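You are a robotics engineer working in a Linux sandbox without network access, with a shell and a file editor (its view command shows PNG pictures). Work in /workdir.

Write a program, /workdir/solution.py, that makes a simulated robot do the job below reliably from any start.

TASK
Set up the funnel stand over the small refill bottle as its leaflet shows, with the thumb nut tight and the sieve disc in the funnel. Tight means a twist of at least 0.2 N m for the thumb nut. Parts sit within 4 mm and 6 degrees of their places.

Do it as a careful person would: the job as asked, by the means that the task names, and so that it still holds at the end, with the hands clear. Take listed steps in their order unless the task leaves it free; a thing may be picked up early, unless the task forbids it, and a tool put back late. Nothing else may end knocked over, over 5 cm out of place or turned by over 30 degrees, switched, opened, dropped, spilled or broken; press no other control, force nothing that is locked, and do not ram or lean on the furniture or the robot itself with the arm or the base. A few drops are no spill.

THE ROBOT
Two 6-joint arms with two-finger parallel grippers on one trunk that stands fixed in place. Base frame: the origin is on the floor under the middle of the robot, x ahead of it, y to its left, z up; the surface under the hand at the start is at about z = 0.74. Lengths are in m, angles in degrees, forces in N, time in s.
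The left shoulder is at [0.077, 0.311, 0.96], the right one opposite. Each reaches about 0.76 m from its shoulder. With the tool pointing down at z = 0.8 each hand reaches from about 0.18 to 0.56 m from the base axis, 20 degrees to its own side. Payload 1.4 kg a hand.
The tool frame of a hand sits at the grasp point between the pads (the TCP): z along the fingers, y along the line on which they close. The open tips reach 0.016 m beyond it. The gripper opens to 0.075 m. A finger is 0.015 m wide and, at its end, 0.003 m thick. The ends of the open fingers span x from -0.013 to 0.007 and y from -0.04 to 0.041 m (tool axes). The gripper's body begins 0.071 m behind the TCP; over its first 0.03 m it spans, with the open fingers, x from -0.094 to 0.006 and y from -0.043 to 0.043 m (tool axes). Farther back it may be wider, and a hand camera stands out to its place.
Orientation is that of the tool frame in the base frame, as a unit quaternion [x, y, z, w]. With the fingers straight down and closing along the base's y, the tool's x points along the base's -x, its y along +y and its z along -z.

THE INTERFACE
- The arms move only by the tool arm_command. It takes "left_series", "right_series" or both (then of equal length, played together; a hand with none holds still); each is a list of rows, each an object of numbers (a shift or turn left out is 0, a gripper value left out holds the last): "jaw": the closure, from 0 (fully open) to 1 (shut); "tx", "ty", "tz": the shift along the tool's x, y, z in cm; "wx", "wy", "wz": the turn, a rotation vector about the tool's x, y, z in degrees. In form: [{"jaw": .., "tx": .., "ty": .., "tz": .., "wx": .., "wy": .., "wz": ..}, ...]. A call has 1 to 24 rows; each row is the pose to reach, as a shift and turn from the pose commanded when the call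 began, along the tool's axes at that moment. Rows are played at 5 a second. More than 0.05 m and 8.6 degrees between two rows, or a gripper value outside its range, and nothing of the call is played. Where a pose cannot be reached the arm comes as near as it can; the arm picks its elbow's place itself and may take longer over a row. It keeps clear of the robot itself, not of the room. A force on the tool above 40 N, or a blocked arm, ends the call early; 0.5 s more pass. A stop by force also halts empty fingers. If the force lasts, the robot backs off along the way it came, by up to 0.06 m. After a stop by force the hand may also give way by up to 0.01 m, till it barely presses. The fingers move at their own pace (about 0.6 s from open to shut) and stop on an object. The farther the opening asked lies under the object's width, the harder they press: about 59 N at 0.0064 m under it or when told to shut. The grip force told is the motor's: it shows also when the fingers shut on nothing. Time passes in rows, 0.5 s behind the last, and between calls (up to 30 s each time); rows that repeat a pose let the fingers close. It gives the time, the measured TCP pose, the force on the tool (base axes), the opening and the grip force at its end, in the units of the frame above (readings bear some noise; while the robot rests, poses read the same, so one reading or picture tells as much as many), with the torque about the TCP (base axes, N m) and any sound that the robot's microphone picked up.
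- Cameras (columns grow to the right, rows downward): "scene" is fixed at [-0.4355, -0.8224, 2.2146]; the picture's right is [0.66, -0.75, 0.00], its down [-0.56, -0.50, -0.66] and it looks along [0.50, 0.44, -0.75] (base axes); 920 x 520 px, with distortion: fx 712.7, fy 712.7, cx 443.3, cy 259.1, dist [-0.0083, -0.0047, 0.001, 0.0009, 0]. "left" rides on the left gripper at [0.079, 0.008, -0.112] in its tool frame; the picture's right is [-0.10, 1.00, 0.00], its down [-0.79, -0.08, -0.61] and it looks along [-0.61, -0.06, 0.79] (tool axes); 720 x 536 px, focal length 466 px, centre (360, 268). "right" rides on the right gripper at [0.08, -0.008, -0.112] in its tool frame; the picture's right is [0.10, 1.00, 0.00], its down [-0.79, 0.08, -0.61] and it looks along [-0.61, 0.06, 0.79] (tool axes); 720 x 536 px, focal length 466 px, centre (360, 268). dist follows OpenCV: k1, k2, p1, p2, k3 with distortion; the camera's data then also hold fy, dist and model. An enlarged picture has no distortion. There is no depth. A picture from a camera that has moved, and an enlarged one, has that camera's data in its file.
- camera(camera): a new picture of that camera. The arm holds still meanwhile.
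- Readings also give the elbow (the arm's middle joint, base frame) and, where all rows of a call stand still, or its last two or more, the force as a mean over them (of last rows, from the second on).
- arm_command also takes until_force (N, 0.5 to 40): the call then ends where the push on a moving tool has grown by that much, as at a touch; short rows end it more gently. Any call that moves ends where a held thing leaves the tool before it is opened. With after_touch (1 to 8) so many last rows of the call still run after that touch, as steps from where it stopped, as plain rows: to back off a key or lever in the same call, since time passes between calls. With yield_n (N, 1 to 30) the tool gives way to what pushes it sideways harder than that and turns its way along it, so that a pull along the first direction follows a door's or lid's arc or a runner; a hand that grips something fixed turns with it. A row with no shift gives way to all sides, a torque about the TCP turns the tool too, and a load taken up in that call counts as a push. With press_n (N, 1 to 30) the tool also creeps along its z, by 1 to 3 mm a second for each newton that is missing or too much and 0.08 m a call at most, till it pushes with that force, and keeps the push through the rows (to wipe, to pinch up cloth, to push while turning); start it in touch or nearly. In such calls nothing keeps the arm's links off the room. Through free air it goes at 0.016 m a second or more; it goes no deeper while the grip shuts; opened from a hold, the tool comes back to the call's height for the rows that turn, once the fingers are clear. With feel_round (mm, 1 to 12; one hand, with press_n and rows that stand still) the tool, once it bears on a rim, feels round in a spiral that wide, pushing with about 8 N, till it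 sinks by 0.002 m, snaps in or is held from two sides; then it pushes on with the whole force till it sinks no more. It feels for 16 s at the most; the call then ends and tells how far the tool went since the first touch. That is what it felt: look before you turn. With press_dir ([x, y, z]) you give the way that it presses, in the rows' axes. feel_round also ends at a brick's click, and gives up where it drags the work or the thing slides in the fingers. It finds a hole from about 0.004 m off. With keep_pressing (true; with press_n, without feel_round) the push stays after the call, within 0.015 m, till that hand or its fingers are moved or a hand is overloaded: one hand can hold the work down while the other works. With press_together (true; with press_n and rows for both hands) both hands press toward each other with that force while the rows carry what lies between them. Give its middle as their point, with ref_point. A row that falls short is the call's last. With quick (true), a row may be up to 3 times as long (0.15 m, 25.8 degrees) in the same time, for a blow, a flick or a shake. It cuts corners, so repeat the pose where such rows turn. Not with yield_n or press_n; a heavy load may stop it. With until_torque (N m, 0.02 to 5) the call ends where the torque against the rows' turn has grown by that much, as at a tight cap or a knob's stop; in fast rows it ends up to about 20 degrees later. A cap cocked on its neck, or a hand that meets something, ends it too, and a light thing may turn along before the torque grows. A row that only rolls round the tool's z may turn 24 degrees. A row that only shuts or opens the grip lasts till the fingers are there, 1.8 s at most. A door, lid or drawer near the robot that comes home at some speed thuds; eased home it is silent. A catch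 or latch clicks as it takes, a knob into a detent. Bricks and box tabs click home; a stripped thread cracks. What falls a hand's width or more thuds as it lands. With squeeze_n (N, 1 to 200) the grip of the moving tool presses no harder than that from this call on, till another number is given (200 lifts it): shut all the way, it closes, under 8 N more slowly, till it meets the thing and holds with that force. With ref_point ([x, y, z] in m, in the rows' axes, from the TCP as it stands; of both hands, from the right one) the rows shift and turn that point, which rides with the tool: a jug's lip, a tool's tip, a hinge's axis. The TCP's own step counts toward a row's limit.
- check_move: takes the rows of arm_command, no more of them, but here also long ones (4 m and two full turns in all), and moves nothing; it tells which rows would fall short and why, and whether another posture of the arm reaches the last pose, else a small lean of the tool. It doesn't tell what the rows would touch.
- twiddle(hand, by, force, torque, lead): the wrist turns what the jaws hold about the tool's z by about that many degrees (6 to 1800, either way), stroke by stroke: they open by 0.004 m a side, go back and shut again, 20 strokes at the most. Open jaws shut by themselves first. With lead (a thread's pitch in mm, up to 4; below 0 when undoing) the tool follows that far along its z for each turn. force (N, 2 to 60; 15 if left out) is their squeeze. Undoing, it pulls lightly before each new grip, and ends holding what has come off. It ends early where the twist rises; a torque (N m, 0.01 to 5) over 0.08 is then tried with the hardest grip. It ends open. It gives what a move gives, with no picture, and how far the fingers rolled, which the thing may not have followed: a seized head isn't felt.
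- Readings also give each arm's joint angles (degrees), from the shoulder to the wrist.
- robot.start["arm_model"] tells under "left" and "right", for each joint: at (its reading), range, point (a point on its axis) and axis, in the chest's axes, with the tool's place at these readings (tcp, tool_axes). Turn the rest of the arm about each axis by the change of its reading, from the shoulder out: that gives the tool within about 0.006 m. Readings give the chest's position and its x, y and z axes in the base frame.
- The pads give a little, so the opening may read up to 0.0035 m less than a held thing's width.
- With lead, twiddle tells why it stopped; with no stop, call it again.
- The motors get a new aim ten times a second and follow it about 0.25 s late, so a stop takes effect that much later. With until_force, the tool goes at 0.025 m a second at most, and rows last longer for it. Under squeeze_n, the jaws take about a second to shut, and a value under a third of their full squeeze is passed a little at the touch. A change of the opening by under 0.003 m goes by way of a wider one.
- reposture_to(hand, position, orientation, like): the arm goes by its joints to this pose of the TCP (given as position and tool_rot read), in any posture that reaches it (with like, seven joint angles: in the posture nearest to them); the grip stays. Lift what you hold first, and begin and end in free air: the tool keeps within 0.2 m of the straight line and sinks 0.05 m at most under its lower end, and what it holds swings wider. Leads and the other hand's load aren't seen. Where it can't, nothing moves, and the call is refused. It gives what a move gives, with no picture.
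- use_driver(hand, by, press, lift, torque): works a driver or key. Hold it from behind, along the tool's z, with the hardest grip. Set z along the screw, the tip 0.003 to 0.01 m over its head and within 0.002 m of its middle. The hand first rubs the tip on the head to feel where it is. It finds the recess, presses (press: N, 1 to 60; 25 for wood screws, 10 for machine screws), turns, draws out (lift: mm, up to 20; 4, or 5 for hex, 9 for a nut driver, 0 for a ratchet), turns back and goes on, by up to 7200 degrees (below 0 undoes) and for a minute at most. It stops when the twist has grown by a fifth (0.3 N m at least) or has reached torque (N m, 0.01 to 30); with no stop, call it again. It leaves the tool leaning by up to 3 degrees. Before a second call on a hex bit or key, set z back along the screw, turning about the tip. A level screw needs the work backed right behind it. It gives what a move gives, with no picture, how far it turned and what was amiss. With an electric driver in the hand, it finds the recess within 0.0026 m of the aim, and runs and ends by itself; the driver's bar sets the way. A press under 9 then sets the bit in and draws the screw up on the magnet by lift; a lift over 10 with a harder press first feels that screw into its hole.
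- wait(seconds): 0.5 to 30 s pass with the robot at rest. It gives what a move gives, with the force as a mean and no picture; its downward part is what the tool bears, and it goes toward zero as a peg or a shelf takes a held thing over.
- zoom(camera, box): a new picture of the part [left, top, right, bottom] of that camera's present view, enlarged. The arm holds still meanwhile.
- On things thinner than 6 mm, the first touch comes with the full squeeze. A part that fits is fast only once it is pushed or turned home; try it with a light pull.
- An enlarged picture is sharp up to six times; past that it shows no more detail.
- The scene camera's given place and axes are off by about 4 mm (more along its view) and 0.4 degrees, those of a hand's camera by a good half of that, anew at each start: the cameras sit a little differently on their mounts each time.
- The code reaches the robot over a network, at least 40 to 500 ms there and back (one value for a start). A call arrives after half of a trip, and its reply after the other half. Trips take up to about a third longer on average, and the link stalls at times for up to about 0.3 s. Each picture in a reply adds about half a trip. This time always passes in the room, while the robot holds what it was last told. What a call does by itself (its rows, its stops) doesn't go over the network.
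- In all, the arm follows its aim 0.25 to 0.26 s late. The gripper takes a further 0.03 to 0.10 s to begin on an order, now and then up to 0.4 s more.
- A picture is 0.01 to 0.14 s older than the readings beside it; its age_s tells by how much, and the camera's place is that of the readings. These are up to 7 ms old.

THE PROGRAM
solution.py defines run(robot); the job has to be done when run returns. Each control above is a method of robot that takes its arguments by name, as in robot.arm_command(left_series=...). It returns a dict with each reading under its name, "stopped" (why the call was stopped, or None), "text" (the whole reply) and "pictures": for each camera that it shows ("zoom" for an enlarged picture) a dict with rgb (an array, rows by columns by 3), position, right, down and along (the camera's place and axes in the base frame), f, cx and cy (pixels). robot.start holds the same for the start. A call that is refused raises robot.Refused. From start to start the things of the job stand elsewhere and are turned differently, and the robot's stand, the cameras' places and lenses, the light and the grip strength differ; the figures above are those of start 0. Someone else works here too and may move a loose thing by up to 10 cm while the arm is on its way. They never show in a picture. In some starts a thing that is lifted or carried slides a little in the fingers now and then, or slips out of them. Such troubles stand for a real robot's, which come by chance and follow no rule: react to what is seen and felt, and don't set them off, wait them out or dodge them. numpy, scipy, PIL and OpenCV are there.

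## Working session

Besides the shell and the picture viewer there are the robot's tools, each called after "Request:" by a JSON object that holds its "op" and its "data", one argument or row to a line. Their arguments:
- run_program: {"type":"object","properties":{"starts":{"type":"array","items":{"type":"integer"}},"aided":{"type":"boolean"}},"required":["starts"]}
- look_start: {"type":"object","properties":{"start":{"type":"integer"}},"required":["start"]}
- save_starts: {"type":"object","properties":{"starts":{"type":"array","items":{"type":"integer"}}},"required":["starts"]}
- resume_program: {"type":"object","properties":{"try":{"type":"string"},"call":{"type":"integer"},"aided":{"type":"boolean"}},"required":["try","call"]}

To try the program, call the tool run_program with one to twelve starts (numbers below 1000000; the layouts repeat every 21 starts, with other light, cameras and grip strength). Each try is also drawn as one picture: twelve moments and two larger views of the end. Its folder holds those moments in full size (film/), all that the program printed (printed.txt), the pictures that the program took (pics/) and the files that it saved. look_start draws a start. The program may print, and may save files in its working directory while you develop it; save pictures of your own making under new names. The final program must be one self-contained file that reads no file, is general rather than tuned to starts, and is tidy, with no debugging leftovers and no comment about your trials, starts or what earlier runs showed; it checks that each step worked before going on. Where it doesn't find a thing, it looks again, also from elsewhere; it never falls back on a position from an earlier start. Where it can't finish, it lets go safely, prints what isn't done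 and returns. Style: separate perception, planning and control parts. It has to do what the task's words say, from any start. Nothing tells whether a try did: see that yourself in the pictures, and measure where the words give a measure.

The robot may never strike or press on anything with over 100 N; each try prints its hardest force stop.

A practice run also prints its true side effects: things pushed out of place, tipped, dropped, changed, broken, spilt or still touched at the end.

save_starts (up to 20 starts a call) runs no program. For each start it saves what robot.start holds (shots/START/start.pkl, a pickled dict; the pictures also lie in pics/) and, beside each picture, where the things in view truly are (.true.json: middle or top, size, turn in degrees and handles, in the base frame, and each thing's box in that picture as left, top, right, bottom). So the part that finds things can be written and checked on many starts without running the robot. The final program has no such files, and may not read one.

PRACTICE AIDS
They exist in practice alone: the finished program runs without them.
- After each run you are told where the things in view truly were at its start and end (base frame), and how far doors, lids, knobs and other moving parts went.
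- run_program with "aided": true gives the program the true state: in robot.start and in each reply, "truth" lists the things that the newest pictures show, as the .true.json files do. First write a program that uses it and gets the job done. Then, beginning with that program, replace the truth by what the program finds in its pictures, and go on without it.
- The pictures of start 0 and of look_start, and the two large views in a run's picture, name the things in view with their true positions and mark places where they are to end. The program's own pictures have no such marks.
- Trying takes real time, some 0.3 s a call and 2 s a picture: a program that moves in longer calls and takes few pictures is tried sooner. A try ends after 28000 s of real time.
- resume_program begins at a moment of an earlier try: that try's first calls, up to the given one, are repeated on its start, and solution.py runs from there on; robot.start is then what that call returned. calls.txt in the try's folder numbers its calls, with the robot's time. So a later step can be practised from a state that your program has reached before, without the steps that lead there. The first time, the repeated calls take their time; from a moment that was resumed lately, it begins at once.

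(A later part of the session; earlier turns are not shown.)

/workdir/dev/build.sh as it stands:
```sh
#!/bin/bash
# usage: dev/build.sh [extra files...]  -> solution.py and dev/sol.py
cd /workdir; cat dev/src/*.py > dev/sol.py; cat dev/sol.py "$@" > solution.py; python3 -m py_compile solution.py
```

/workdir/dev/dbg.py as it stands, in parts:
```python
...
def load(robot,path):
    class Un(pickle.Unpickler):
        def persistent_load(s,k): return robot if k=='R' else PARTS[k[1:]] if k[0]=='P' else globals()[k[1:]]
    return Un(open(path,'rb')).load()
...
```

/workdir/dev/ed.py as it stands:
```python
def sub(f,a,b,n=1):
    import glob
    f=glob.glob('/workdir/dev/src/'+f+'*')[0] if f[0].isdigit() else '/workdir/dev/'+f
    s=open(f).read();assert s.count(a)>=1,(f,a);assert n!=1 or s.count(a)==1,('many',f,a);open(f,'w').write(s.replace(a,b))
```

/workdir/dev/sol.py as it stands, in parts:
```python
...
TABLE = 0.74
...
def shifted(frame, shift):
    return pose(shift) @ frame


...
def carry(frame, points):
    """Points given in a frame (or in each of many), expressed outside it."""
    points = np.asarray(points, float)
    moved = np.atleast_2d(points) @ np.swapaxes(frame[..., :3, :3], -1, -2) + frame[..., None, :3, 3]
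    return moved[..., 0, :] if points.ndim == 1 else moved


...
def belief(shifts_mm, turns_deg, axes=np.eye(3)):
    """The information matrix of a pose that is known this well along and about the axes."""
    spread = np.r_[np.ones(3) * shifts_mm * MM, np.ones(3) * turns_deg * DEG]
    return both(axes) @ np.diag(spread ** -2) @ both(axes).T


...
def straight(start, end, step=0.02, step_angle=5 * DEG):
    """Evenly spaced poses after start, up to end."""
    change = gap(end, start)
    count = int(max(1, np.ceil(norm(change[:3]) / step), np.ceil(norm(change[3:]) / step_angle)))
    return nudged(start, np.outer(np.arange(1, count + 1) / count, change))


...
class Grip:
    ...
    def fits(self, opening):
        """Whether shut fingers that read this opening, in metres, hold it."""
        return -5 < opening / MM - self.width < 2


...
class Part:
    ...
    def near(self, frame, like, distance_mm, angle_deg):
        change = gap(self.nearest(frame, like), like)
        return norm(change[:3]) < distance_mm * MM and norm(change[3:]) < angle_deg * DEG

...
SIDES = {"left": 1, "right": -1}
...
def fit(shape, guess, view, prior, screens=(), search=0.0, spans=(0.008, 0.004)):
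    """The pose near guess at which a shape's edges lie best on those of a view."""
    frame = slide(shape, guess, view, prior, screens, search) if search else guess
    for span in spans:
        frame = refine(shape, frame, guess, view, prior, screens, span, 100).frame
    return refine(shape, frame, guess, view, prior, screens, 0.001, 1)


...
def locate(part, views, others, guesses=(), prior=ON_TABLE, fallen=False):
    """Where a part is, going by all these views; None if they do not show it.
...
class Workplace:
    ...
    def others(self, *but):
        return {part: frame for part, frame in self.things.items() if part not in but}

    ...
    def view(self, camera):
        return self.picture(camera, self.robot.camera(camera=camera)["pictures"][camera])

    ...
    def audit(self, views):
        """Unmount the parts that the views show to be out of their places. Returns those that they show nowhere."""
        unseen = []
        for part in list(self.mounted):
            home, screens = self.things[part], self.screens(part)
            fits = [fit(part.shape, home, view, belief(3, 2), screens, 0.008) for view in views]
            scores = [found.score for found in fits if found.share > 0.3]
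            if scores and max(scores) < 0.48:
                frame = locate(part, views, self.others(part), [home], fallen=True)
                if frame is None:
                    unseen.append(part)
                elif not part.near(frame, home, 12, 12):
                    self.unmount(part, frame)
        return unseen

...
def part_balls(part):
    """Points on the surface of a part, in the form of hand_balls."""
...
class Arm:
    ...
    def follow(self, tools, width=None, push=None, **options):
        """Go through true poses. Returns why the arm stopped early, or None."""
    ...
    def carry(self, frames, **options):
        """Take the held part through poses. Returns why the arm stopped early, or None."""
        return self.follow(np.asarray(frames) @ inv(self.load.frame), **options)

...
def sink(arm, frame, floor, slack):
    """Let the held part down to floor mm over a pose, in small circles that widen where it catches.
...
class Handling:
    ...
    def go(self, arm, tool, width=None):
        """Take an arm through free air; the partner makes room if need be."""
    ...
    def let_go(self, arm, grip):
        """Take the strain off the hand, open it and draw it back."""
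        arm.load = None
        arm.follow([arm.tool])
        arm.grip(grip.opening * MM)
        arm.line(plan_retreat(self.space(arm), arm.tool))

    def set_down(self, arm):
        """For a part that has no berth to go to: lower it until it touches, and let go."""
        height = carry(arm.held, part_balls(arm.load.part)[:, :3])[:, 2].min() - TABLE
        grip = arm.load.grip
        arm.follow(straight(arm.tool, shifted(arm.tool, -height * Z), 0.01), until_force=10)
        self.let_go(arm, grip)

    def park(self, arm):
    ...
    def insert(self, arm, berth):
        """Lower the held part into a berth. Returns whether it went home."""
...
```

```bash
cd /workdir; cat dev/lg.sh; W=210 N=60 dev/lg.sh '044_start318' 120 165 'carry|descended'; W=210 N=70 dev/lg.sh '044_start317' 120 200 'carry|descended|left |right |scene '
```

```text
#!/bin/bash
# lg.sh RUNGLOB from to [exclude-regex] : part of a log
for f in /workdir/runs/$1/log.txt; do echo "== $f"; awk -F'[][ ]' -v a=${2:-0} -v b=${3:-99999} '$2>=a && $2<=b' $f | grep -v "${4:-^$}" | sed 's/  */ /g' | cut -c1-${W:-170} | head -${N:-60}; done
== /workdir/runs/044_start318/log.txt
[120 340s] grip w 15.4 miss [ 0.7 -0.3 -0.2] shift [ 0.7 0.7 0.2 -0.1 0.1 0.4]
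[121 341s] MOVED holder [0.631, 0.064, 0.78] -> [0.628, 0.062, 0.78] tilt 0 yaw -93.0 -94.0
[122 341s] load |86 |87 |67 |66 |62 |58 [ 0.3 -0.3 0.1 -0.2 -0.5 -0.1] w 15.4 d23
[124 343s] load |85 |86 |63 |65 |62 |57 [-0.2 -0.1 -0.2 -0.2 -0.3 -0.1] w 15.4 d24
[124 343s] PUT post 1
[124 343s] PRINT Setback: forced.
[124 343s] MOVE cpu 66
[126 343s] load |85 92 |86 89 |63 84 |65 40 |56 50 |59 51 [-0.1 -0. -0.2 -0.1 -0.1 -0.1] w 15.4 d25
[126 343s] PUT post 110
[128 343s] load |85 91 |86 88 |63 84 |65 54 |57 51 |56 55 [-0. 0. -0.1 -0.1 -0. -0.1] w 15.4 d26
[128 343s] PUT post 108
[130 343s] load |85 91 |86 88 |62 81 |62 53 |58 51 |56 51 [-0.2 -0. -0.1 -0.1 -0. -0.1] w 15.4 d27
[130 343s] PUT post 27
[134 359s] load |87 |77 |70 |18 |20 |27 [ 1.6 0.5 -0.3 0.1 0.5 -0.1] w 15.4 d28
[139 366s] descended [ 1.2 1.5 2.2 -0.1 -0.3 0.2] lead [ 3.5 5.1 12.1 1.9 -0.8 -0.1]
[140 369s] carry 10 [ 6.1 0. 4.2 0.2 -1.1 -0.1] M -0.04 w 15.4 
[141 374s] carry 20 [ 0.8 -0.6 4.6 0.1 0. -0.1] M -0.05 w 15.4 
[141 374s] insert True
[145 379s] examine post 0.79/0.57 0.84/0.57 0.64/0.55 ('at', [328.0, 298.0, 744.0], 'tilt', 0, 'd', [-2.1, -2.2, 4.2, -0.1, 0.3, 2.0]) T:[0.336, 0.304, 0.835] y-30.0 t0 d29
[145 379s] MOVE cpu 68
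[145 379s] TAKE post right 0 lean 52 cost 0.8 -> base
[147 382s] examine post 0.75/0.67 0.69/0.68 0.61/0.61 ('at', [331.0, 300.0, 744.0], 'tilt', 1, 'd', [2.9, 2.4, -0.2, -0.0, 0.3, 1.9]) T:[0.336, 0.304, 0.835] y-30.0 t0 d30
[149 384s] examine post 0.78/0.68 0.82/0.67 0.72/0.63 ('at', [328.0, 291.0, 744.0], 'tilt', 0, 'd', [-2.9, -8.8, 0.2, -0.1, -0.2, 0.8]) T:[0.336, 0.304, 0.835] y-30.0 t0 d31
[151 386s] examine post 0.86/0.76 0.87/0.75 0.71/0.75 ('at', [332.0, 300.0, 746.0], 'tilt', 1, 'd', [3.7, 8.6, 1.3, -0.4, 0.1, -5.3]) T:[0.336, 0.304, 0.835] y-30.0 t0 d32
[153 389s] examine post 0.84/0.65 0.85/0.65 0.70/0.60 ('at', [327.0, 297.0, 745.0], 'tilt', 1, 'd', [-4.4, -3.3, -0.9, -0.1, 0.0, 1.7]) T:[0.336, 0.304, 0.835] y-30.0 t0 d33
[155 391s] examine post 0.78/0.74 0.79/0.73 0.65/0.70 ('at', [330.0, 299.0, 746.0], 'tilt', 1, 'd', [3.1, 2.5, 0.9, 0.2, 0.2, 1.3]) T:[0.336, 0.304, 0.835] y-30.0 t0 d34
[156 393s] PRINT Setback: the post is not where it was.
[156 393s] MOVE cpu 70
[156 393s] TAKE post right 0 lean 52 cost 1.1 -> base
[158 395s] examine post 0.74/0.68 0.75/0.67 0.63/0.63 ('at', [328.0, 293.0, 745.0], 'tilt', 1, 'd', [-2.5, -6.4, -0.1, -0.2, -0.1, 0.5]) T:[0.336, 0.304, 0.835] y-30.0 t0 d35
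[160 397s] examine post 0.77/0.70 0.78/0.68 0.65/0.63 ('at', [329.0, 292.0, 744.0], 'tilt', 1, 'd', [0.8, -0.4, -1.1, -0.3, 0.1, 0.5]) T:[0.336, 0.304, 0.835] y-30.0 t0 d36
[165 405s] grip w 15.6 miss [-0.7 -0.4 -0.6] shift [-0.4 0.8 -0. 0.1 0.1 0.3]
== /workdir/runs/044_start317/log.txt
[120 325s] grip w 15.8 miss [0.2 0.3 0.4] shift [ 0.8 -1. 1.1 -0.1 -0.1 -0. ]
[125 332s] grip w 15.0 miss [-0.8 0.3 -0.2] shift [-0.2 -1. 0.4 -0. -0.1 -0.2]
[125 332s] FAULT slid 48 w 0.015
[127 333s] load |55 |53 |55 |62 [ 3.9 0.9 2.8 0. -6.4 0.4] w 15.0 d23
[129 335s] load |57 |59 |52 [ 1.6 0.3 1.3 -0. -1.2 0.2] w 15.0 d24
[129 335s] PUT post 1
[129 335s] PRINT Setback: the post cannot be put there as it is held.
[129 335s] MOVE cpu 66
[131 335s] load |59 4 |56 4 |52 10 |59 4 |73 72 |54 3 |54 71 |52 11 |47 15 |46 4 [29.2 -0.3 -8. 0. 13.5 -0.1] w 15.0 d25
[131 335s] PUT post 86
[139 350s] load |61 78 75 |80 78 72 |64 76 71 |61 78 75 |54 12 68 |56 20 10 |70 12 15 |51 12 7 |65 14 11 |50 5 26 [-6.5 -0.1 -3.3 -0.1 3.4 -0. ] w 15.0 d26
[139 350s] left 0.00/0.00 0.77/0.52 [ -0.6 0. -14.3 -0. 0.5 0.3] d27
[139 350s] right 0.72/0.80 0.66/0.42 [-7.8 -2.1 -3.7 1.1 3.4 -0.1] d28
[139 350s] scene 0.53/0.71 0.76/0.78 [-4.7 2.1 -2.7 2.8 -0.7 -0.4] d29
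[139 350s] gauge post [-6.8 1. -1.9 1.4 1.1 -0.3] sd 1.2 T:[0.531, 0.085, 0.881] y-70.0 t8
[144 359s] descended [ 6.7 -3.4 7.5 -0.7 -1.1 0.1] lead [ 1.6 -1.6 0.1 -0.5 -0.5 0.1]
[145 361s] carry 5 [ 7.7 -6.3 35. -7.9 5.1 0.1] M -0.11 w 15.0 
[146 363s] carry 8 [13.7 -2.4 34.5 -7.8 4.9 0.5] M 0.01 w 15.0 
[147 366s] carry 11 [18. -3.8 35.1 -1.4 -2.8 0.8] M -0.06 w 15.0 
[148 369s] carry 10 [12.9 -6.4 34.6 -1.1 -2.4 0. ] M -0.05 w 15.0 
[149 374s] carry 20 [-9.7 5.9 19.2 1.2 1.6 -0.3] M 0.02 w 15.0 
[150 377s] carry 10 [ 2.5 -0.9 6.4 -0. -0.4 -0.2] M -0.07 w 15.0 
[151 380s] carry 10 [ 4.3 -3.3 6.6 -0.4 -1. -0.5] M -0.09 w 15.0 
[152 385s] carry 20 [ 4.4 -2.6 6. -0.5 -1. 0.1] M -0.02 w 15.0 
[153 390s] carry 20 [ 4.4 -2.1 5.7 -0.4 -0.8 0.3] M 0.03 w 15.0 
[154 394s] carry 20 [ 5.8 -2. 6. -0.4 -1. -0. ] M -0.02 w 15.0 
[155 399s] carry 20 [ 5.1 -1.5 5.6 -0.3 -0.9 0.1] M 0.00 w 15.0 
[155 399s] insert False
[162 405s] load |50 20 10 |50 23 12 |55 28 12 |50 20 10 |65 72 74 |51 22 9 |76 74 62 |44 18 4 |63 13 11 |47 0 24 [ 24. 0.5 -17.1 0.4 10.2 -0. ] w 15.0 d30
[162 405s] dropped [0] of 2
[162 405s] left 0.00/0.00 0.69/0.46 [ 0.4 1.8 -3.4 0.1 1.5 0.1] d31
[162 405s] right 0.64/0.86 0.76/0.38 [-14.5 0.9 -1.2 1.5 7.4 0.2] d32
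[162 405s] scene 0.53/0.68 0.71/0.74 [-3.9 8.3 1.7 3.5 1.7 -0.1] d33
[162 405s] gauge post [-3.7 8.3 1.4 2. 1.1 -0. ] sd 4.3 T:[0.515, 0.079, 0.887] y-70.0 t18
[169 414s] load |33 30 62 |33 18 57 |32 29 59 |33 30 62 |36 16 12 |32 18 7 |47 10 14 |32 14 3 |47 13 8 |26 5 46 [0. 0. 0. 0. 0. 0.] w 15.0 d34
[169 414s] left 0.00/0.00 0.73/0.47 [ 0.6 -7.3 -5.3 -2. 2.1 0.6] d35
[169 414s] right 0.70/0.83 0.81/0.43 [-8.9 -4.3 -4.3 1.4 6. 0.6] d36
[169 414s] scene 0.46/0.69 0.67/0.60 [-2.5 -0.3 -1.3 1.8 0.9 -0.1] d37
[169 414s] gauge post [-7.9 -0.1 -5. 0.9 3.7 0.3] sd 4.2 T:[0.53, 0.08, 0.888] y-70.0 t7
[174 421s] load |40 78 68 |34 79 61 |40 78 68 |59 14 12 |36 15 9 |59 8 14 |32 11 7 |58 21 8 |32 2 39 [0. 0. 0. 0. 0. 0.] w 15.0 d38
[174 421s] left 0.00/0.00 0.79/0.48 [ 0.3 -6.4 0.7 -2.7 2.2 0.5] d39
[174 421s] right 0.72/0.79 0.80/0.41 [-1.2 -3.7 0.7 0.3 2.6 0.2] d40
[174 421s] scene 0.46/0.69 0.61/0.61 [-4.1 -6. -5.7 -0.2 -0.3 0. ] d41
[174 421s] gauge post [-0.4 -0.4 -0. 0.3 1.4 0.1] sd 3.8 T:[0.532, 0.081, 0.895] y-70.0 t4
[179 430s] descended [-1. 0.3 0.2 0. 0.2 0.1] lead [ 3.6 -0.6 9.8 -0.6 -1.5 0.2]
[180 432s] carry 5 [-3. 5.8 25.1 7.5 7.2 -0.3] M 0.07 w 15.0 
[181 434s] carry 8 [ 0.8 3.3 24.3 7.7 7.1 0.1] M -0.06 w 15.0 
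[182 437s] carry 11 [-0.2 2.6 17.3 0.6 0.4 0.2] M 0.03 w 15.0 
[183 440s] carry 10 [-0.3 2.6 3.8 0.3 0.1 -0.1] M -0.03 w 15.0 
[184 443s] carry 10 [ 0.3 3. -0.5 0.3 -0. -0.1] M 0.01 w 15.0 
[184 443s] insert True
[186 445s] MOVED post [0.529, 0.085, 0.849] -> [0.528, 0.08, 0.849] tilt 0 yaw -71.0 -71.0
[188 447s] examine post 0.74/0.37 0.74/0.42 0.43/0.37 ('at', [526.0, 84.0, 756.0], 'tilt', 1, 'd', [-0.4, -2.1, -0.7, 0.1, -0.4, -1.4]) T:[0.528, 0.08, 0.849] y-71.0 t0 d42
[188 447s] MOVE cpu 77
[188 447s] TAKE post left 0 lean 46 cost 0.5 -> base
[192 459s] examine post 0.87/0.70 0.84/0.70 0.75/0.65 ('at', [526.0, 85.0, 756.0], 'tilt', 1, 'd', [-0.0, 1.6, 0.0, -0.1, 0.2, 0.8]) T:[0.528, 0.08, 0.849] y-71.0 t0 d43
[194 462s] examine post 0.83/0.72 0.86/0.71 0.75/0.65 ('at', [526.0, 86.0, 756.0], 'tilt', 0, 'd', [0.2, 0.4, 0.4, -0.1, 0.2, 0.5]) T:[0.528, 0.08, 0.849] y-71.0 t0 d44
[200 470s] grip w 15.6 miss [ 0.6 -0.7 -0.6] shift [ 0.1 0.2 0. -0. 0. 0. ]
```

```bash
cd /workdir; W=210 N=70 dev/lg.sh '044_start315' 134 212 'carry|descended'; W=210 N=30 dev/lg.sh '044_start307' 119 141 'carry|descended'
```

```text
== /workdir/runs/044_start315/log.txt
[134 318s] load |92 |92 |80 |69 |61 |52 [ 0.1 0.3 0.4 0. -0.2 0.1] w 15.7 d23
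[136 320s] load |92 |92 |71 |70 |60 |52 [-0.2 0.6 0.7 0.1 -0.1 0.2] w 15.7 d24
[136 320s] PUT post 1
[136 320s] PRINT Setback: forced.
[136 320s] MOVE cpu 64
[138 320s] load |92 35 |93 35 |73 31 |70 31 |59 30 |58 31 [-0.2 0.3 0.2 0. -0. 0.1] w 15.7 d25
[138 320s] PUT post 74
[140 320s] load |93 33 |93 33 |73 29 |70 29 |61 28 |54 29 [-0. 0.1 -0. -0. 0. 0. ] w 15.7 d26
[140 320s] PUT post 72
[142 320s] load |92 33 |93 31 |70 29 |70 28 |61 28 |57 28 [ 0. -0. -0.1 -0. 0.1 0. ] w 15.7 d27
[142 320s] PUT post 18
[144 320s] load |93 32 |93 32 |69 27 |70 27 |62 29 |53 28 [-0.1 -0. -0.1 -0. 0.1 0. ] w 15.7 d28
[144 320s] PUT post 72
[144 320s] SET DOWN
[145 327s] TEXT ["stopped in row 1 (left hand): the force on the tool changed by as much as was asked; the commanded pose now lies on the row's line, as far along as th"]
[146 328s] MOVED post [0.565, 0.1, 0.891] -> [0.569, 0.097, 0.895] tilt 2 yaw -66.0 -66.0
[147 330s] MOVED post [0.569, 0.097, 0.895] -> [0.615, 0.0, 0.766] tilt 104 yaw -66.0 -164.0
[148 331s] MOVE cpu 68
[153 346s] find post 2 [ 667. -119. 719.] 72 T:[0.615, 0.0, 0.766] y-164.0 t104
[157 362s] examine post 0.68/0.79 0.72/0.77 0.72/0.71 ('at', [593.0, 98.0, 748.0], 'tilt', 90, 'd', [-73.7, 216.4, 28.7, 155.8, 35.1, 18.2]) T:[0.615, 0.0, 0.766] y-164.0 t104 d29
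[157 362s] audit 3 [] [] ['0.09/0.45', '0.90/0.50', '0.72/0.49', '0.13/0.94', '0.86/0.94', '0.81/0.95']
[157 362s] MOVE cpu 73
[157 362s] PRINT Setback: there is no way to take the post.
[157 362s] MOVE cpu 76
[163 381s] find post 2 [666. 183. 766.] 93 T:[0.615, 0.0, 0.766] y-164.0 t104
[165 388s] examine post 0.59/0.86 0.56/1.00 0.58/0.91 ('at', [688.0, 186.0, 749.0], 'tilt', 90, 'd', [22.0, 3.1, -17.4, -2.9, -0.1, -2.7]) T:[0.615, 0.0, 0.766] y-164.0 t104 d30
[165 388s] audit 3 [] [] ['0.23/0.48', '0.88/0.53', '0.00/0.00', '0.13/0.94', '0.90/0.71', '0.00/0.00']
[165 388s] MOVE cpu 81
[165 388s] PRINT Setback: there is no way to take the post.
[165 388s] MOVE cpu 85
[169 402s] find post 2 [610. 74. 747.] 90 T:[0.615, 0.0, 0.766] y-164.0 t104
[172 414s] examine post 0.53/0.64 0.55/0.67 0.58/0.64 ('at', [608.0, -116.0, 748.0], 'tilt', 90, 'd', [-2.2, -190.3, 0.8, 0.4, -0.2, 170.5]) T:[0.615, 0.0, 0.766] y-164.0 t104 d31
[172 414s] audit 3 [] [] ['0.18/0.45', '0.81/0.54', '0.83/0.15', '0.37/0.97', '0.85/0.94', '0.81/0.81']
[172 414s] MOVE cpu 90
[172 414s] PRINT Setback: there is no way to take the post.
[172 414s] MOVE cpu 94
[177 432s] find post 2 [652. 160. 775.] 99 T:[0.615, 0.0, 0.766] y-164.0 t104
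[181 449s] examine post 0.59/0.84 0.58/1.00 0.58/0.91 ('at', [684.0, 174.0, 748.0], 'tilt', 90, 'd', [31.8, 14.6, -26.4, -8.8, -0.7, -8.2]) T:[0.615, 0.0, 0.766] y-164.0 t104 d32
[181 449s] audit 3 [] [] ['0.17/0.49', '0.89/0.54', '0.00/0.00', '0.42/0.97', '0.80/0.94', '0.00/0.00']
[181 449s] MOVE cpu 99
[181 449s] PRINT Setback: there is no way to take the post.
[181 449s] MOVE cpu 103
[185 464s] find post 2 [685. 183. 748.] 79 T:[0.615, 0.0, 0.766] y-164.0 t104
[187 473s] examine post 0.55/0.81 0.56/0.94 0.60/0.78 ('at', [680.0, -27.0, 749.0], 'tilt', 90, 'd', [-5.2, -209.5, 1.4, -143.4, 9.3, -83.4]) T:[0.615, 0.0, 0.766] y-164.0 t104 d33
[187 473s] audit 3 [] ['drip cup', 'bottle'] ['0.36/0.97', '0.37/0.97', '0.38/0.99', '0.39/0.98', '0.39/0.96', '0.40/0.87', '0.35/0.95', '0.34/0.98', '0.45/1.00', '0.38/1.00', '0.58/1.00', '0.54/1.00', '0.46/1.
[187 473s] MOVE cpu 118
[187 473s] TAKE drip cup right 0 lean 33 cost 4.7 -> (array([ 0.3, -0.4, 0.8]), 90)
[191 512s] examine drip cup 0.25/0.19 0.47/0.20 0.04/1.00 NONE T:[0.521, -0.134, 0.767] y22.0 t0 d34
[191 512s] PRINT Setback: the drip cup is not where it was.
[191 512s] MOVE cpu 135
[196 524s] find drip cup 2 False False T:[0.521, -0.134, 0.767] y22.0 t0
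[198 534s] find drip cup 3 False False T:[0.521, -0.134, 0.767] y22.0 t0
[201 547s] find drip cup 4 False False T:[0.521, -0.134, 0.767] y22.0 t0
[204 563s] find drip cup 5 False False T:[0.521, -0.134, 0.767] y22.0 t0
[207 581s] find drip cup 6 [ 508. -139. 757.] 0 T:[0.521, -0.134, 0.767] y22.0 t0
[209 596s] examine drip cup 0.80/0.65 0.84/0.67 0.90/0.53 ('at', [509.0, -140.0, 758.0], 'tilt', 0, 'd', [0.7, -1.0, 1.3, 0.0, 0.1, 0.0]) T:[0.521, -0.134, 0.767] y22.0 t0 d35
[209 596s] audit 7 [] [] []
[209 596s] MOVE cpu 177
[209 596s] PRINT Setback: there is no way to take the drip cup.
[209 596s] MOVE cpu 214
== /workdir/runs/044_start307/log.txt
[119 285s] load |87 |85 |68 |67 |66 |56 [ 0.5 0.6 1.1 0.2 0. -0. ] w 15.4 d24
[121 287s] load |85 |73 |69 |63 |65 |47 [-0.4 0.3 0.4 0.1 -0.3 -0. ] w 15.4 d25
[121 287s] PUT post 1
[121 287s] PRINT Setback: forced.
[121 287s] MOVE cpu 70
[123 287s] load |87 93 |87 92 |72 85 |66 78 |62 53 |54 52 [-0.2 0.1 0.1 0. -0.1 -0. ] w 15.4 d26
[123 287s] PUT post 98
[125 287s] load |87 93 |70 89 |64 83 |65 53 |65 53 |48 56 [-0.1 0. 0. 0. 0. -0. ] w 15.4 d27
[125 287s] PUT post 96
[127 287s] load |87 93 |68 89 |65 83 |64 59 |65 53 |47 54 [-0.1 0. 0. 0. 0. -0. ] w 15.4 d28
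[127 287s] PUT post 24
[129 287s] load |89 93 |69 90 |68 88 |66 80 |62 51 |47 54 [-0.2 0. -0. 0. -0. -0. ] w 15.4 d29
[129 287s] PUT post 96
[129 287s] SET DOWN
[130 292s] TEXT ["stopped in row 1 (left hand): the force on the tool changed by as much as was asked; the commanded pose now lies on the row's line, as far along as th"]
[131 293s] MOVED post [0.681, 0.026, 0.883] -> [0.684, 0.024, 0.888] tilt 5 yaw -118.0 -117.0
[132 295s] MOVED post [0.684, 0.024, 0.888] -> [0.762, -0.073, 0.748] tilt 90 yaw -117.0 45.0
[133 296s] MOVE cpu 72
[139 311s] find post 2 [676. -47. 747.] 90 T:[0.762, -0.073, 0.748] y45.0 t90
[139 311s] audit 2 [] [] ['0.76/0.55', '0.83/0.55', '0.82/0.94', '0.80/0.94']
[139 311s] MOVE cpu 77
[139 311s] PRINT Setback: there is no way to take the post.
[139 311s] MOVE cpu 86
```

```bash
cd /workdir; W=200 N=30 dev/lg.sh '044_start315' 0 56 'carry|descended'; grep -h "audit" runs/04[4]_*/log.txt runs/039_*/log.txt | cut -c1-230 | head -30; cat dev/src/35_*
```

```text
== /workdir/runs/044_start315/log.txt
[0 0s] MOVE cpu 1
[26 64s] base ['scene', 'left', 'left', 'left', 'right', 'right', 'right', 'right', 'right'] 2 0.22/0.41 [ 505. -108. 740.]
[29 73s] base ['right'] 1 0.72/1.00 [ 507. -105. 740.]
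[32 83s] base ['right'] 1 0.77/0.99 [ 507. -105. 740.]
[35 94s] base ['right'] 1 0.73/0.99 [ 507. -105. 740.]
[38 104s] base ['right'] 1 0.81/0.81 [ 508. -104. 740.]
[43 119s] base ['left'] 1 0.74/1.00 [ 507. -104. 740.]
[46 127s] base ['left'] 1 0.78/1.00 [ 508. -105. 740.]
[49 139s] base ['left'] 1 0.73/1.00 [ 508. -105. 740.]
[52 148s] base ['left'] 1 0.70/0.99 [ 507. -104. 740.]
[52 148s] find leaflet 17 [664. -25. 742.] 61 T:[0.772, -0.026, 0.873] y-92.0 t0
[52 148s] find holder 17 [540. 139. 743.] 0 T:[0.553, 0.142, 0.78] y-66.0 t0
[52 148s] find post 17 [562. 94. 757.] 0 T:[0.573, 0.097, 0.849] y-66.0 t0
[52 148s] find bottle 17 [ 512. -291. 741.] 1 T:[0.524, -0.285, 0.802] y33.0 t0
[52 148s] find funnel 17 [422. 209. 740.] 0 T:[0.433, 0.21, 0.779] y-97.0 t0
[52 148s] find ring arm 17 [364. 45. 741.] 0 T:[0.319, 0.047, 0.746] y-179.0 t0
[52 148s] find thumb nut 17 [359. 229. 741.] 0 T:[0.37, 0.231, 0.747] y-61.0 t0
[52 148s] find drip cup 17 [ 557. -473. 739.] 1 T:[0.567, -0.464, 0.749] y-38.0 t0
[52 148s] find sieve disc 17 [ 279. -242. 738.] 0 T:[0.292, -0.236, 0.755] y-166.0 t0
[54 186s] MOVE cpu 53
[54 186s] TAKE drip cup right 0 lean 23 cost 0.0 -> base
[146 340s]  audit 3 [] [] ['0.78/0.52', '0.91/0.54', '0.80/0.34', '0.85/0.67', '0.87/0.71', '0.82/0.93']
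[154 369s]  audit 3 [] [] ['0.77/0.53', '0.89/0.07', '0.77/0.42', '0.85/0.67', '0.77/0.54', '0.81/0.94']
[139 311s]  audit 2 [] [] ['0.76/0.55', '0.83/0.55', '0.82/0.94', '0.80/0.94']
[145 338s]  audit 2 [] [] ['0.76/0.55', '0.65/0.16', '0.82/0.94', '0.83/0.68']
[151 365s]  audit 2 [] [] ['0.76/0.55', '0.63/0.17', '0.82/0.94', '0.82/0.71']
[157 389s]  audit 2 [] [] ['0.76/0.55', '0.71/0.17', '0.82/0.94', '0.83/0.71']
[163 415s]  audit 2 [] [] ['0.76/0.55', '0.65/0.17', '0.82/0.94', '0.83/0.71']
[169 443s]  audit 2 [] [] ['0.77/0.55', '0.87/0.51', '0.82/0.94', '0.85/0.94']
[175 471s]  audit 2 [] [] ['0.76/0.55', '0.87/0.51', '0.82/0.94', '0.84/0.94']
[181 499s]  audit 2 [] [] ['0.76/0.55', '0.85/0.52', '0.82/0.94', '0.85/0.94']
[187 525s]  audit 2 [] [] ['0.76/0.55', '0.63/0.18', '0.82/0.94', '0.82/0.72']
[193 550s]  audit 2 [] [] ['0.76/0.55', '0.63/0.17', '0.82/0.94', '0.83/0.74']
[199 577s]  audit 2 [] [] ['0.76/0.55', '0.90/0.54', '0.82/0.94', '0.86/0.94']
[205 604s]  audit 2 [] [] ['0.78/0.55', '0.86/0.51', '0.82/0.94', '0.85/0.94']
[211 630s]  audit 2 [] [] ['0.76/0.55', '0.65/0.18', '0.82/0.94', '0.83/0.74']
[157 362s]  audit 3 [] [] ['0.09/0.45', '0.90/0.50', '0.72/0.49', '0.13/0.94', '0.86/0.94', '0.81/0.95']
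[165 388s]  audit 3 [] [] ['0.23/0.48', '0.88/0.53', '0.00/0.00', '0.13/0.94', '0.90/0.71', '0.00/0.00']
[172 414s]  audit 3 [] [] ['0.18/0.45', '0.81/0.54', '0.83/0.15', '0.37/0.97', '0.85/0.94', '0.81/0.81']
[181 449s]  audit 3 [] [] ['0.17/0.49', '0.89/0.54', '0.00/0.00', '0.42/0.97', '0.80/0.94', '0.00/0.00']
[187 473s]  audit 3 [] ['drip cup', 'bottle'] ['0.36/0.97', '0.37/0.97', '0.38/0.99', '0.39/0.98', '0.39/0.96', '0.40/0.87', '0.35/0.95', '0.34/0.98', '0.45/1.00', '0.38/1.00', '0.58/1.00', '0.54/1.00', '0.46/1.00', '0.43/1.00', '
[209 596s]  audit 7 [] [] []
[227 698s]  audit 7 [] [] []
[254 839s]  audit 9 [] [] []
[268 915s]  audit 5 [] [] []
[280 972s]  audit 4 [] [] []
[330 1257s]  audit 13 [] [] []
[344 1341s]  audit 5 [] [] []
[262 568s]  audit 3 [] [] ['0.17/0.20', '0.83/0.27', '0.83/0.57', '0.50/0.72', '0.88/0.12', '0.83/0.74', '0.45/0.61', '0.00/0.00', '0.81/0.41']
[304 642s]  audit 3 [] [] ['0.11/0.22', '0.88/0.54', '0.82/0.49', '0.52/0.78', '0.88/0.88', '0.82/0.73', '0.43/0.61', '0.76/0.12', '0.86/0.37']
[342 708s]  audit 3 [] [] ['0.15/0.18', '0.92/0.49', '0.88/0.49', '0.51/0.70', '0.88/0.80', '0.82/0.73', '0.45/0.63', '0.78/0.07', '0.80/0.36']


# ======================================================================================
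# Perception: where the hands and cameras truly are
# ======================================================================================

def read_tool(reply, side):
    return pose(reply[side + "_position"], Rotation.from_quat(reply[side + "_tool_rot"]).as_matrix())


class Rig:
    """The errors of the readings, estimated from views of the stand's base from many sides.

    Each camera has 24 numbers: joint zeros, joint give under weight, the pose of the arm's foot
    and that of the camera on its mount. The scene camera uses only the last six.
    """

    def __init__(self, start):
        views = {name: View(name, picture) for name, picture in start["pictures"].items()}
        self.mounts = {side: inv(read_tool(start, side)) @ views[side].told for side in SIDES}
        self.errors = {name: np.zeros(24) for name in views}
        spread = np.r_[np.array([0.7, 0.7, 0.7, 3.5, 3.5, 4.0, 0.01, 0.05, 0.12, 0.6, 1.0, 2.0]) * DEG,
                       np.array([10, 10, 6]) * MM, np.array([0.4, 0.7, 0.3]) * DEG, [2.5 * MM] * 3, [0.25 * DEG] * 3]
        self.priors = {name: np.diag(spread ** -2) for name in views}
        self.priors["scene"][18:, 18:] = belief([4, 4, 8], 0.4)
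        self.guesses = {name: np.zeros(24) for name in views}
        self.base, self.sightings = None, []
        for side in SIDES:
            self.use_fingers(side, views[side], read_tool(start, side), start[side + "_grip_width"])

    def forget_base(self):
        self.base, self.sightings = None, []
        self.errors = {name: guess.copy() for name, guess in self.guesses.items()}

    def foot(self, side):
        return nudged(pose(shoulder(side)), self.errors[side][12:18]) @ pose(-shoulder(side))

    def joint_errors(self, side, joints):
        return self.errors[side][:6] + self.errors[side][6:12] * weight_torques(*chain(side, joints))

    def true_tool(self, side, reading):
        joints = joints_for(side, reading)
        bent = chain(side, joints + self.joint_errors(side, joints))[2]
        return self.foot(side) @ bent @ inv(chain(side, joints)[2]) @ reading

    def joints(self, side, tool):
        """The joint readings at which the tool truly has this pose."""
        joints = joints_for(side, inv(self.foot(side)) @ tool)
        return joints - self.joint_errors(side, joints - self.errors[side][:6])

    def links(self, side, joints):
        """The true joint points, axes and tool pose at these readings."""
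        points, axes, tool = chain(side, joints + self.joint_errors(side, joints))
        foot = self.foot(side)
        return carry(foot, points), axes @ foot[:3, :3].T, foot @ tool

    def lens(self, side):
        """The hand camera's pose in the tool's frame."""
        return self.mounts[side] @ nudged(pose(), self.errors[side][18:])

    def true_camera(self, name, told):
        if name == "scene":
            return told @ nudged(pose(), self.errors[name][18:])
        return self.true_tool(name, told @ inv(self.mounts[name])) @ self.lens(name)

    def slopes(self, name, told, point):
        """How a point that a camera sees moves with each of that camera's errors."""
        camera = self.true_camera(name, told)
        slopes = np.zeros((6, 24))
        slopes[:3, 18:21] = camera[:3, :3]
        hinges = [(slice(21, 24), camera[:3, 3], camera[:3, :3].T)]
        if name != "scene":
            points, axes, tool = self.links(name, joints_for(name, told @ inv(self.mounts[name])))
            hinges += [(slice(0, 6), points, axes), (slice(15, 18), shoulder(name), np.eye(3))]
            slopes[:3, 12:15] = np.eye(3)
        for columns, centres, directions in hinges:
            slopes[:, columns] = np.c_[np.cross(directions, point - centres), directions].T
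        if name != "scene":
            slopes[:, 6:12] = slopes[:, :6] * weight_torques(points, axes, tool)
        return slopes

    def use_fingers(self, side, view, tool, width):
        """Fix a camera's place on its hand from the fingers in its picture."""
        fingers = fit(finger_edges(width), tool, view, belief(3, 0.3), search=0.006)
        lens = inv(fingers.frame) @ view.frame
        slopes = np.eye(6)
        slopes[:3, 3:] = np.cross(np.eye(3), -lens[:3, 3]).T
        slopes = both(fingers.frame[:3, :3]) @ slopes @ both(lens[:3, :3])
        seen = slopes.T @ loosened(fingers.information, belief(0.2, 0.1)) @ slopes
        self.priors[side][18:, 18:] += seen
        change = gap(inv(self.mounts[side]) @ lens, pose())
        self.errors[side][18:] = self.guesses[side][18:] = np.linalg.solve(self.priors[side][18:, 18:], seen @ change)

    def use_base(self, view, found):
        """Add a fit of the base, and adjust the errors and the base's pose to all of them."""
        information = loosened(trust(BASE, view, found), belief(0.6, 0.15))
        axes = both(view.frame[:3, :3])
        self.sightings.append((view.camera, view.told, inv(view.frame) @ found.frame, axes.T @ information @ axes))
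        if self.base is None:
            self.base = nearest_rest(BASE, found.frame)
        for robust in (False, True, True, True):
            self.adjust(robust)

    def adjust(self, robust):
        """One round of least squares; if robust, sightings that disagree count less."""
        columns = {name: np.arange(24) + 24 * i for i, name in enumerate(self.errors)}
        matrix, pull, on_table = np.eye(75), np.zeros(75), np.eye(6)[:, [0, 1, 5]]
        for name, prior in self.priors.items():
            matrix[np.ix_(columns[name], columns[name])] += prior
            pull[columns[name]] = prior @ (self.guesses[name] - self.errors[name])
        for name, told, relative, information in self.sightings:
            camera = self.true_camera(name, told)
            miss = gap(self.base, camera @ relative)
            weight = both(camera[:3, :3]) @ information @ both(camera[:3, :3]).T
            weight = weight / (1 + robust * miss @ weight @ miss / 20)
            slopes = np.c_[self.slopes(name, told, (camera @ relative)[:3, 3]), -on_table]
            used = np.r_[columns[name], 72:75]
            matrix[np.ix_(used, used)] += slopes.T @ weight @ slopes
            pull[used] += slopes.T @ weight @ miss
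        step = np.linalg.solve(matrix, pull)
        self.errors = {name: errors + step[columns[name]] for name, errors in self.errors.items()}
        self.base = nudged(self.base, on_table @ step[72:])
```

```bash
cd /workdir; cat > tmp/e4.py <<'EOF'
import sys;sys.path.insert(0,'/workdir/dev')
from ed import sub
sub('40','''            fits = [fit(part.shape, home, view, belief(3, 2), screens, 0.008) for view in views]
            scores = [found.score for found in fits if found.share > 0.3]
            if scores and max(scores) < 0.48:
                frame = locate(part, views, self.others(part), [home], fallen=True)
                if frame is None:
                    unseen.append(part)
                elif not part.near(frame, home, 12, 12):
''','''            fits = {view: fit(part.shape, home, view, belief(3, 2), screens, 0.008) for view in views}
            showing = [view for view in views if fits[view].share > 0.3]
            if showing and all(fits[view].score < 0.48 for view in showing):
                frame = locate(part, views, self.others(part), [home], fallen=True)
                doubt = 12 if any(view.camera in SIDES for view in showing) else 30
                if frame is None:
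                    unseen.append(part)
                elif not part.near(frame, home, doubt, doubt):
''')
sub('70','''lower it until it touches, and let go."""
        height = carry(arm.held, part_balls(arm.load.part)[:, :3])[:, 2].min() - TABLE
        grip = arm.load.grip
        arm.follow(straight(arm.tool, shifted(arm.tool, -height * Z), 0.01), until_force=10)
        self.let_go(arm, grip)
''','''lower it until something bears it, and let go."""
        height = carry(arm.held, part_balls(arm.load.part)[:, :3])[:, 2].min() - TABLE
        sink(arm, shifted(arm.held, -height * Z), 0, 8)
        self.let_go(arm, arm.load.grip)
''')
EOF
python3 tmp/e4.py; dev/build.sh dev/dbg.py; awk 'length>120' dev/sol.py
```

```text
(no output)
```

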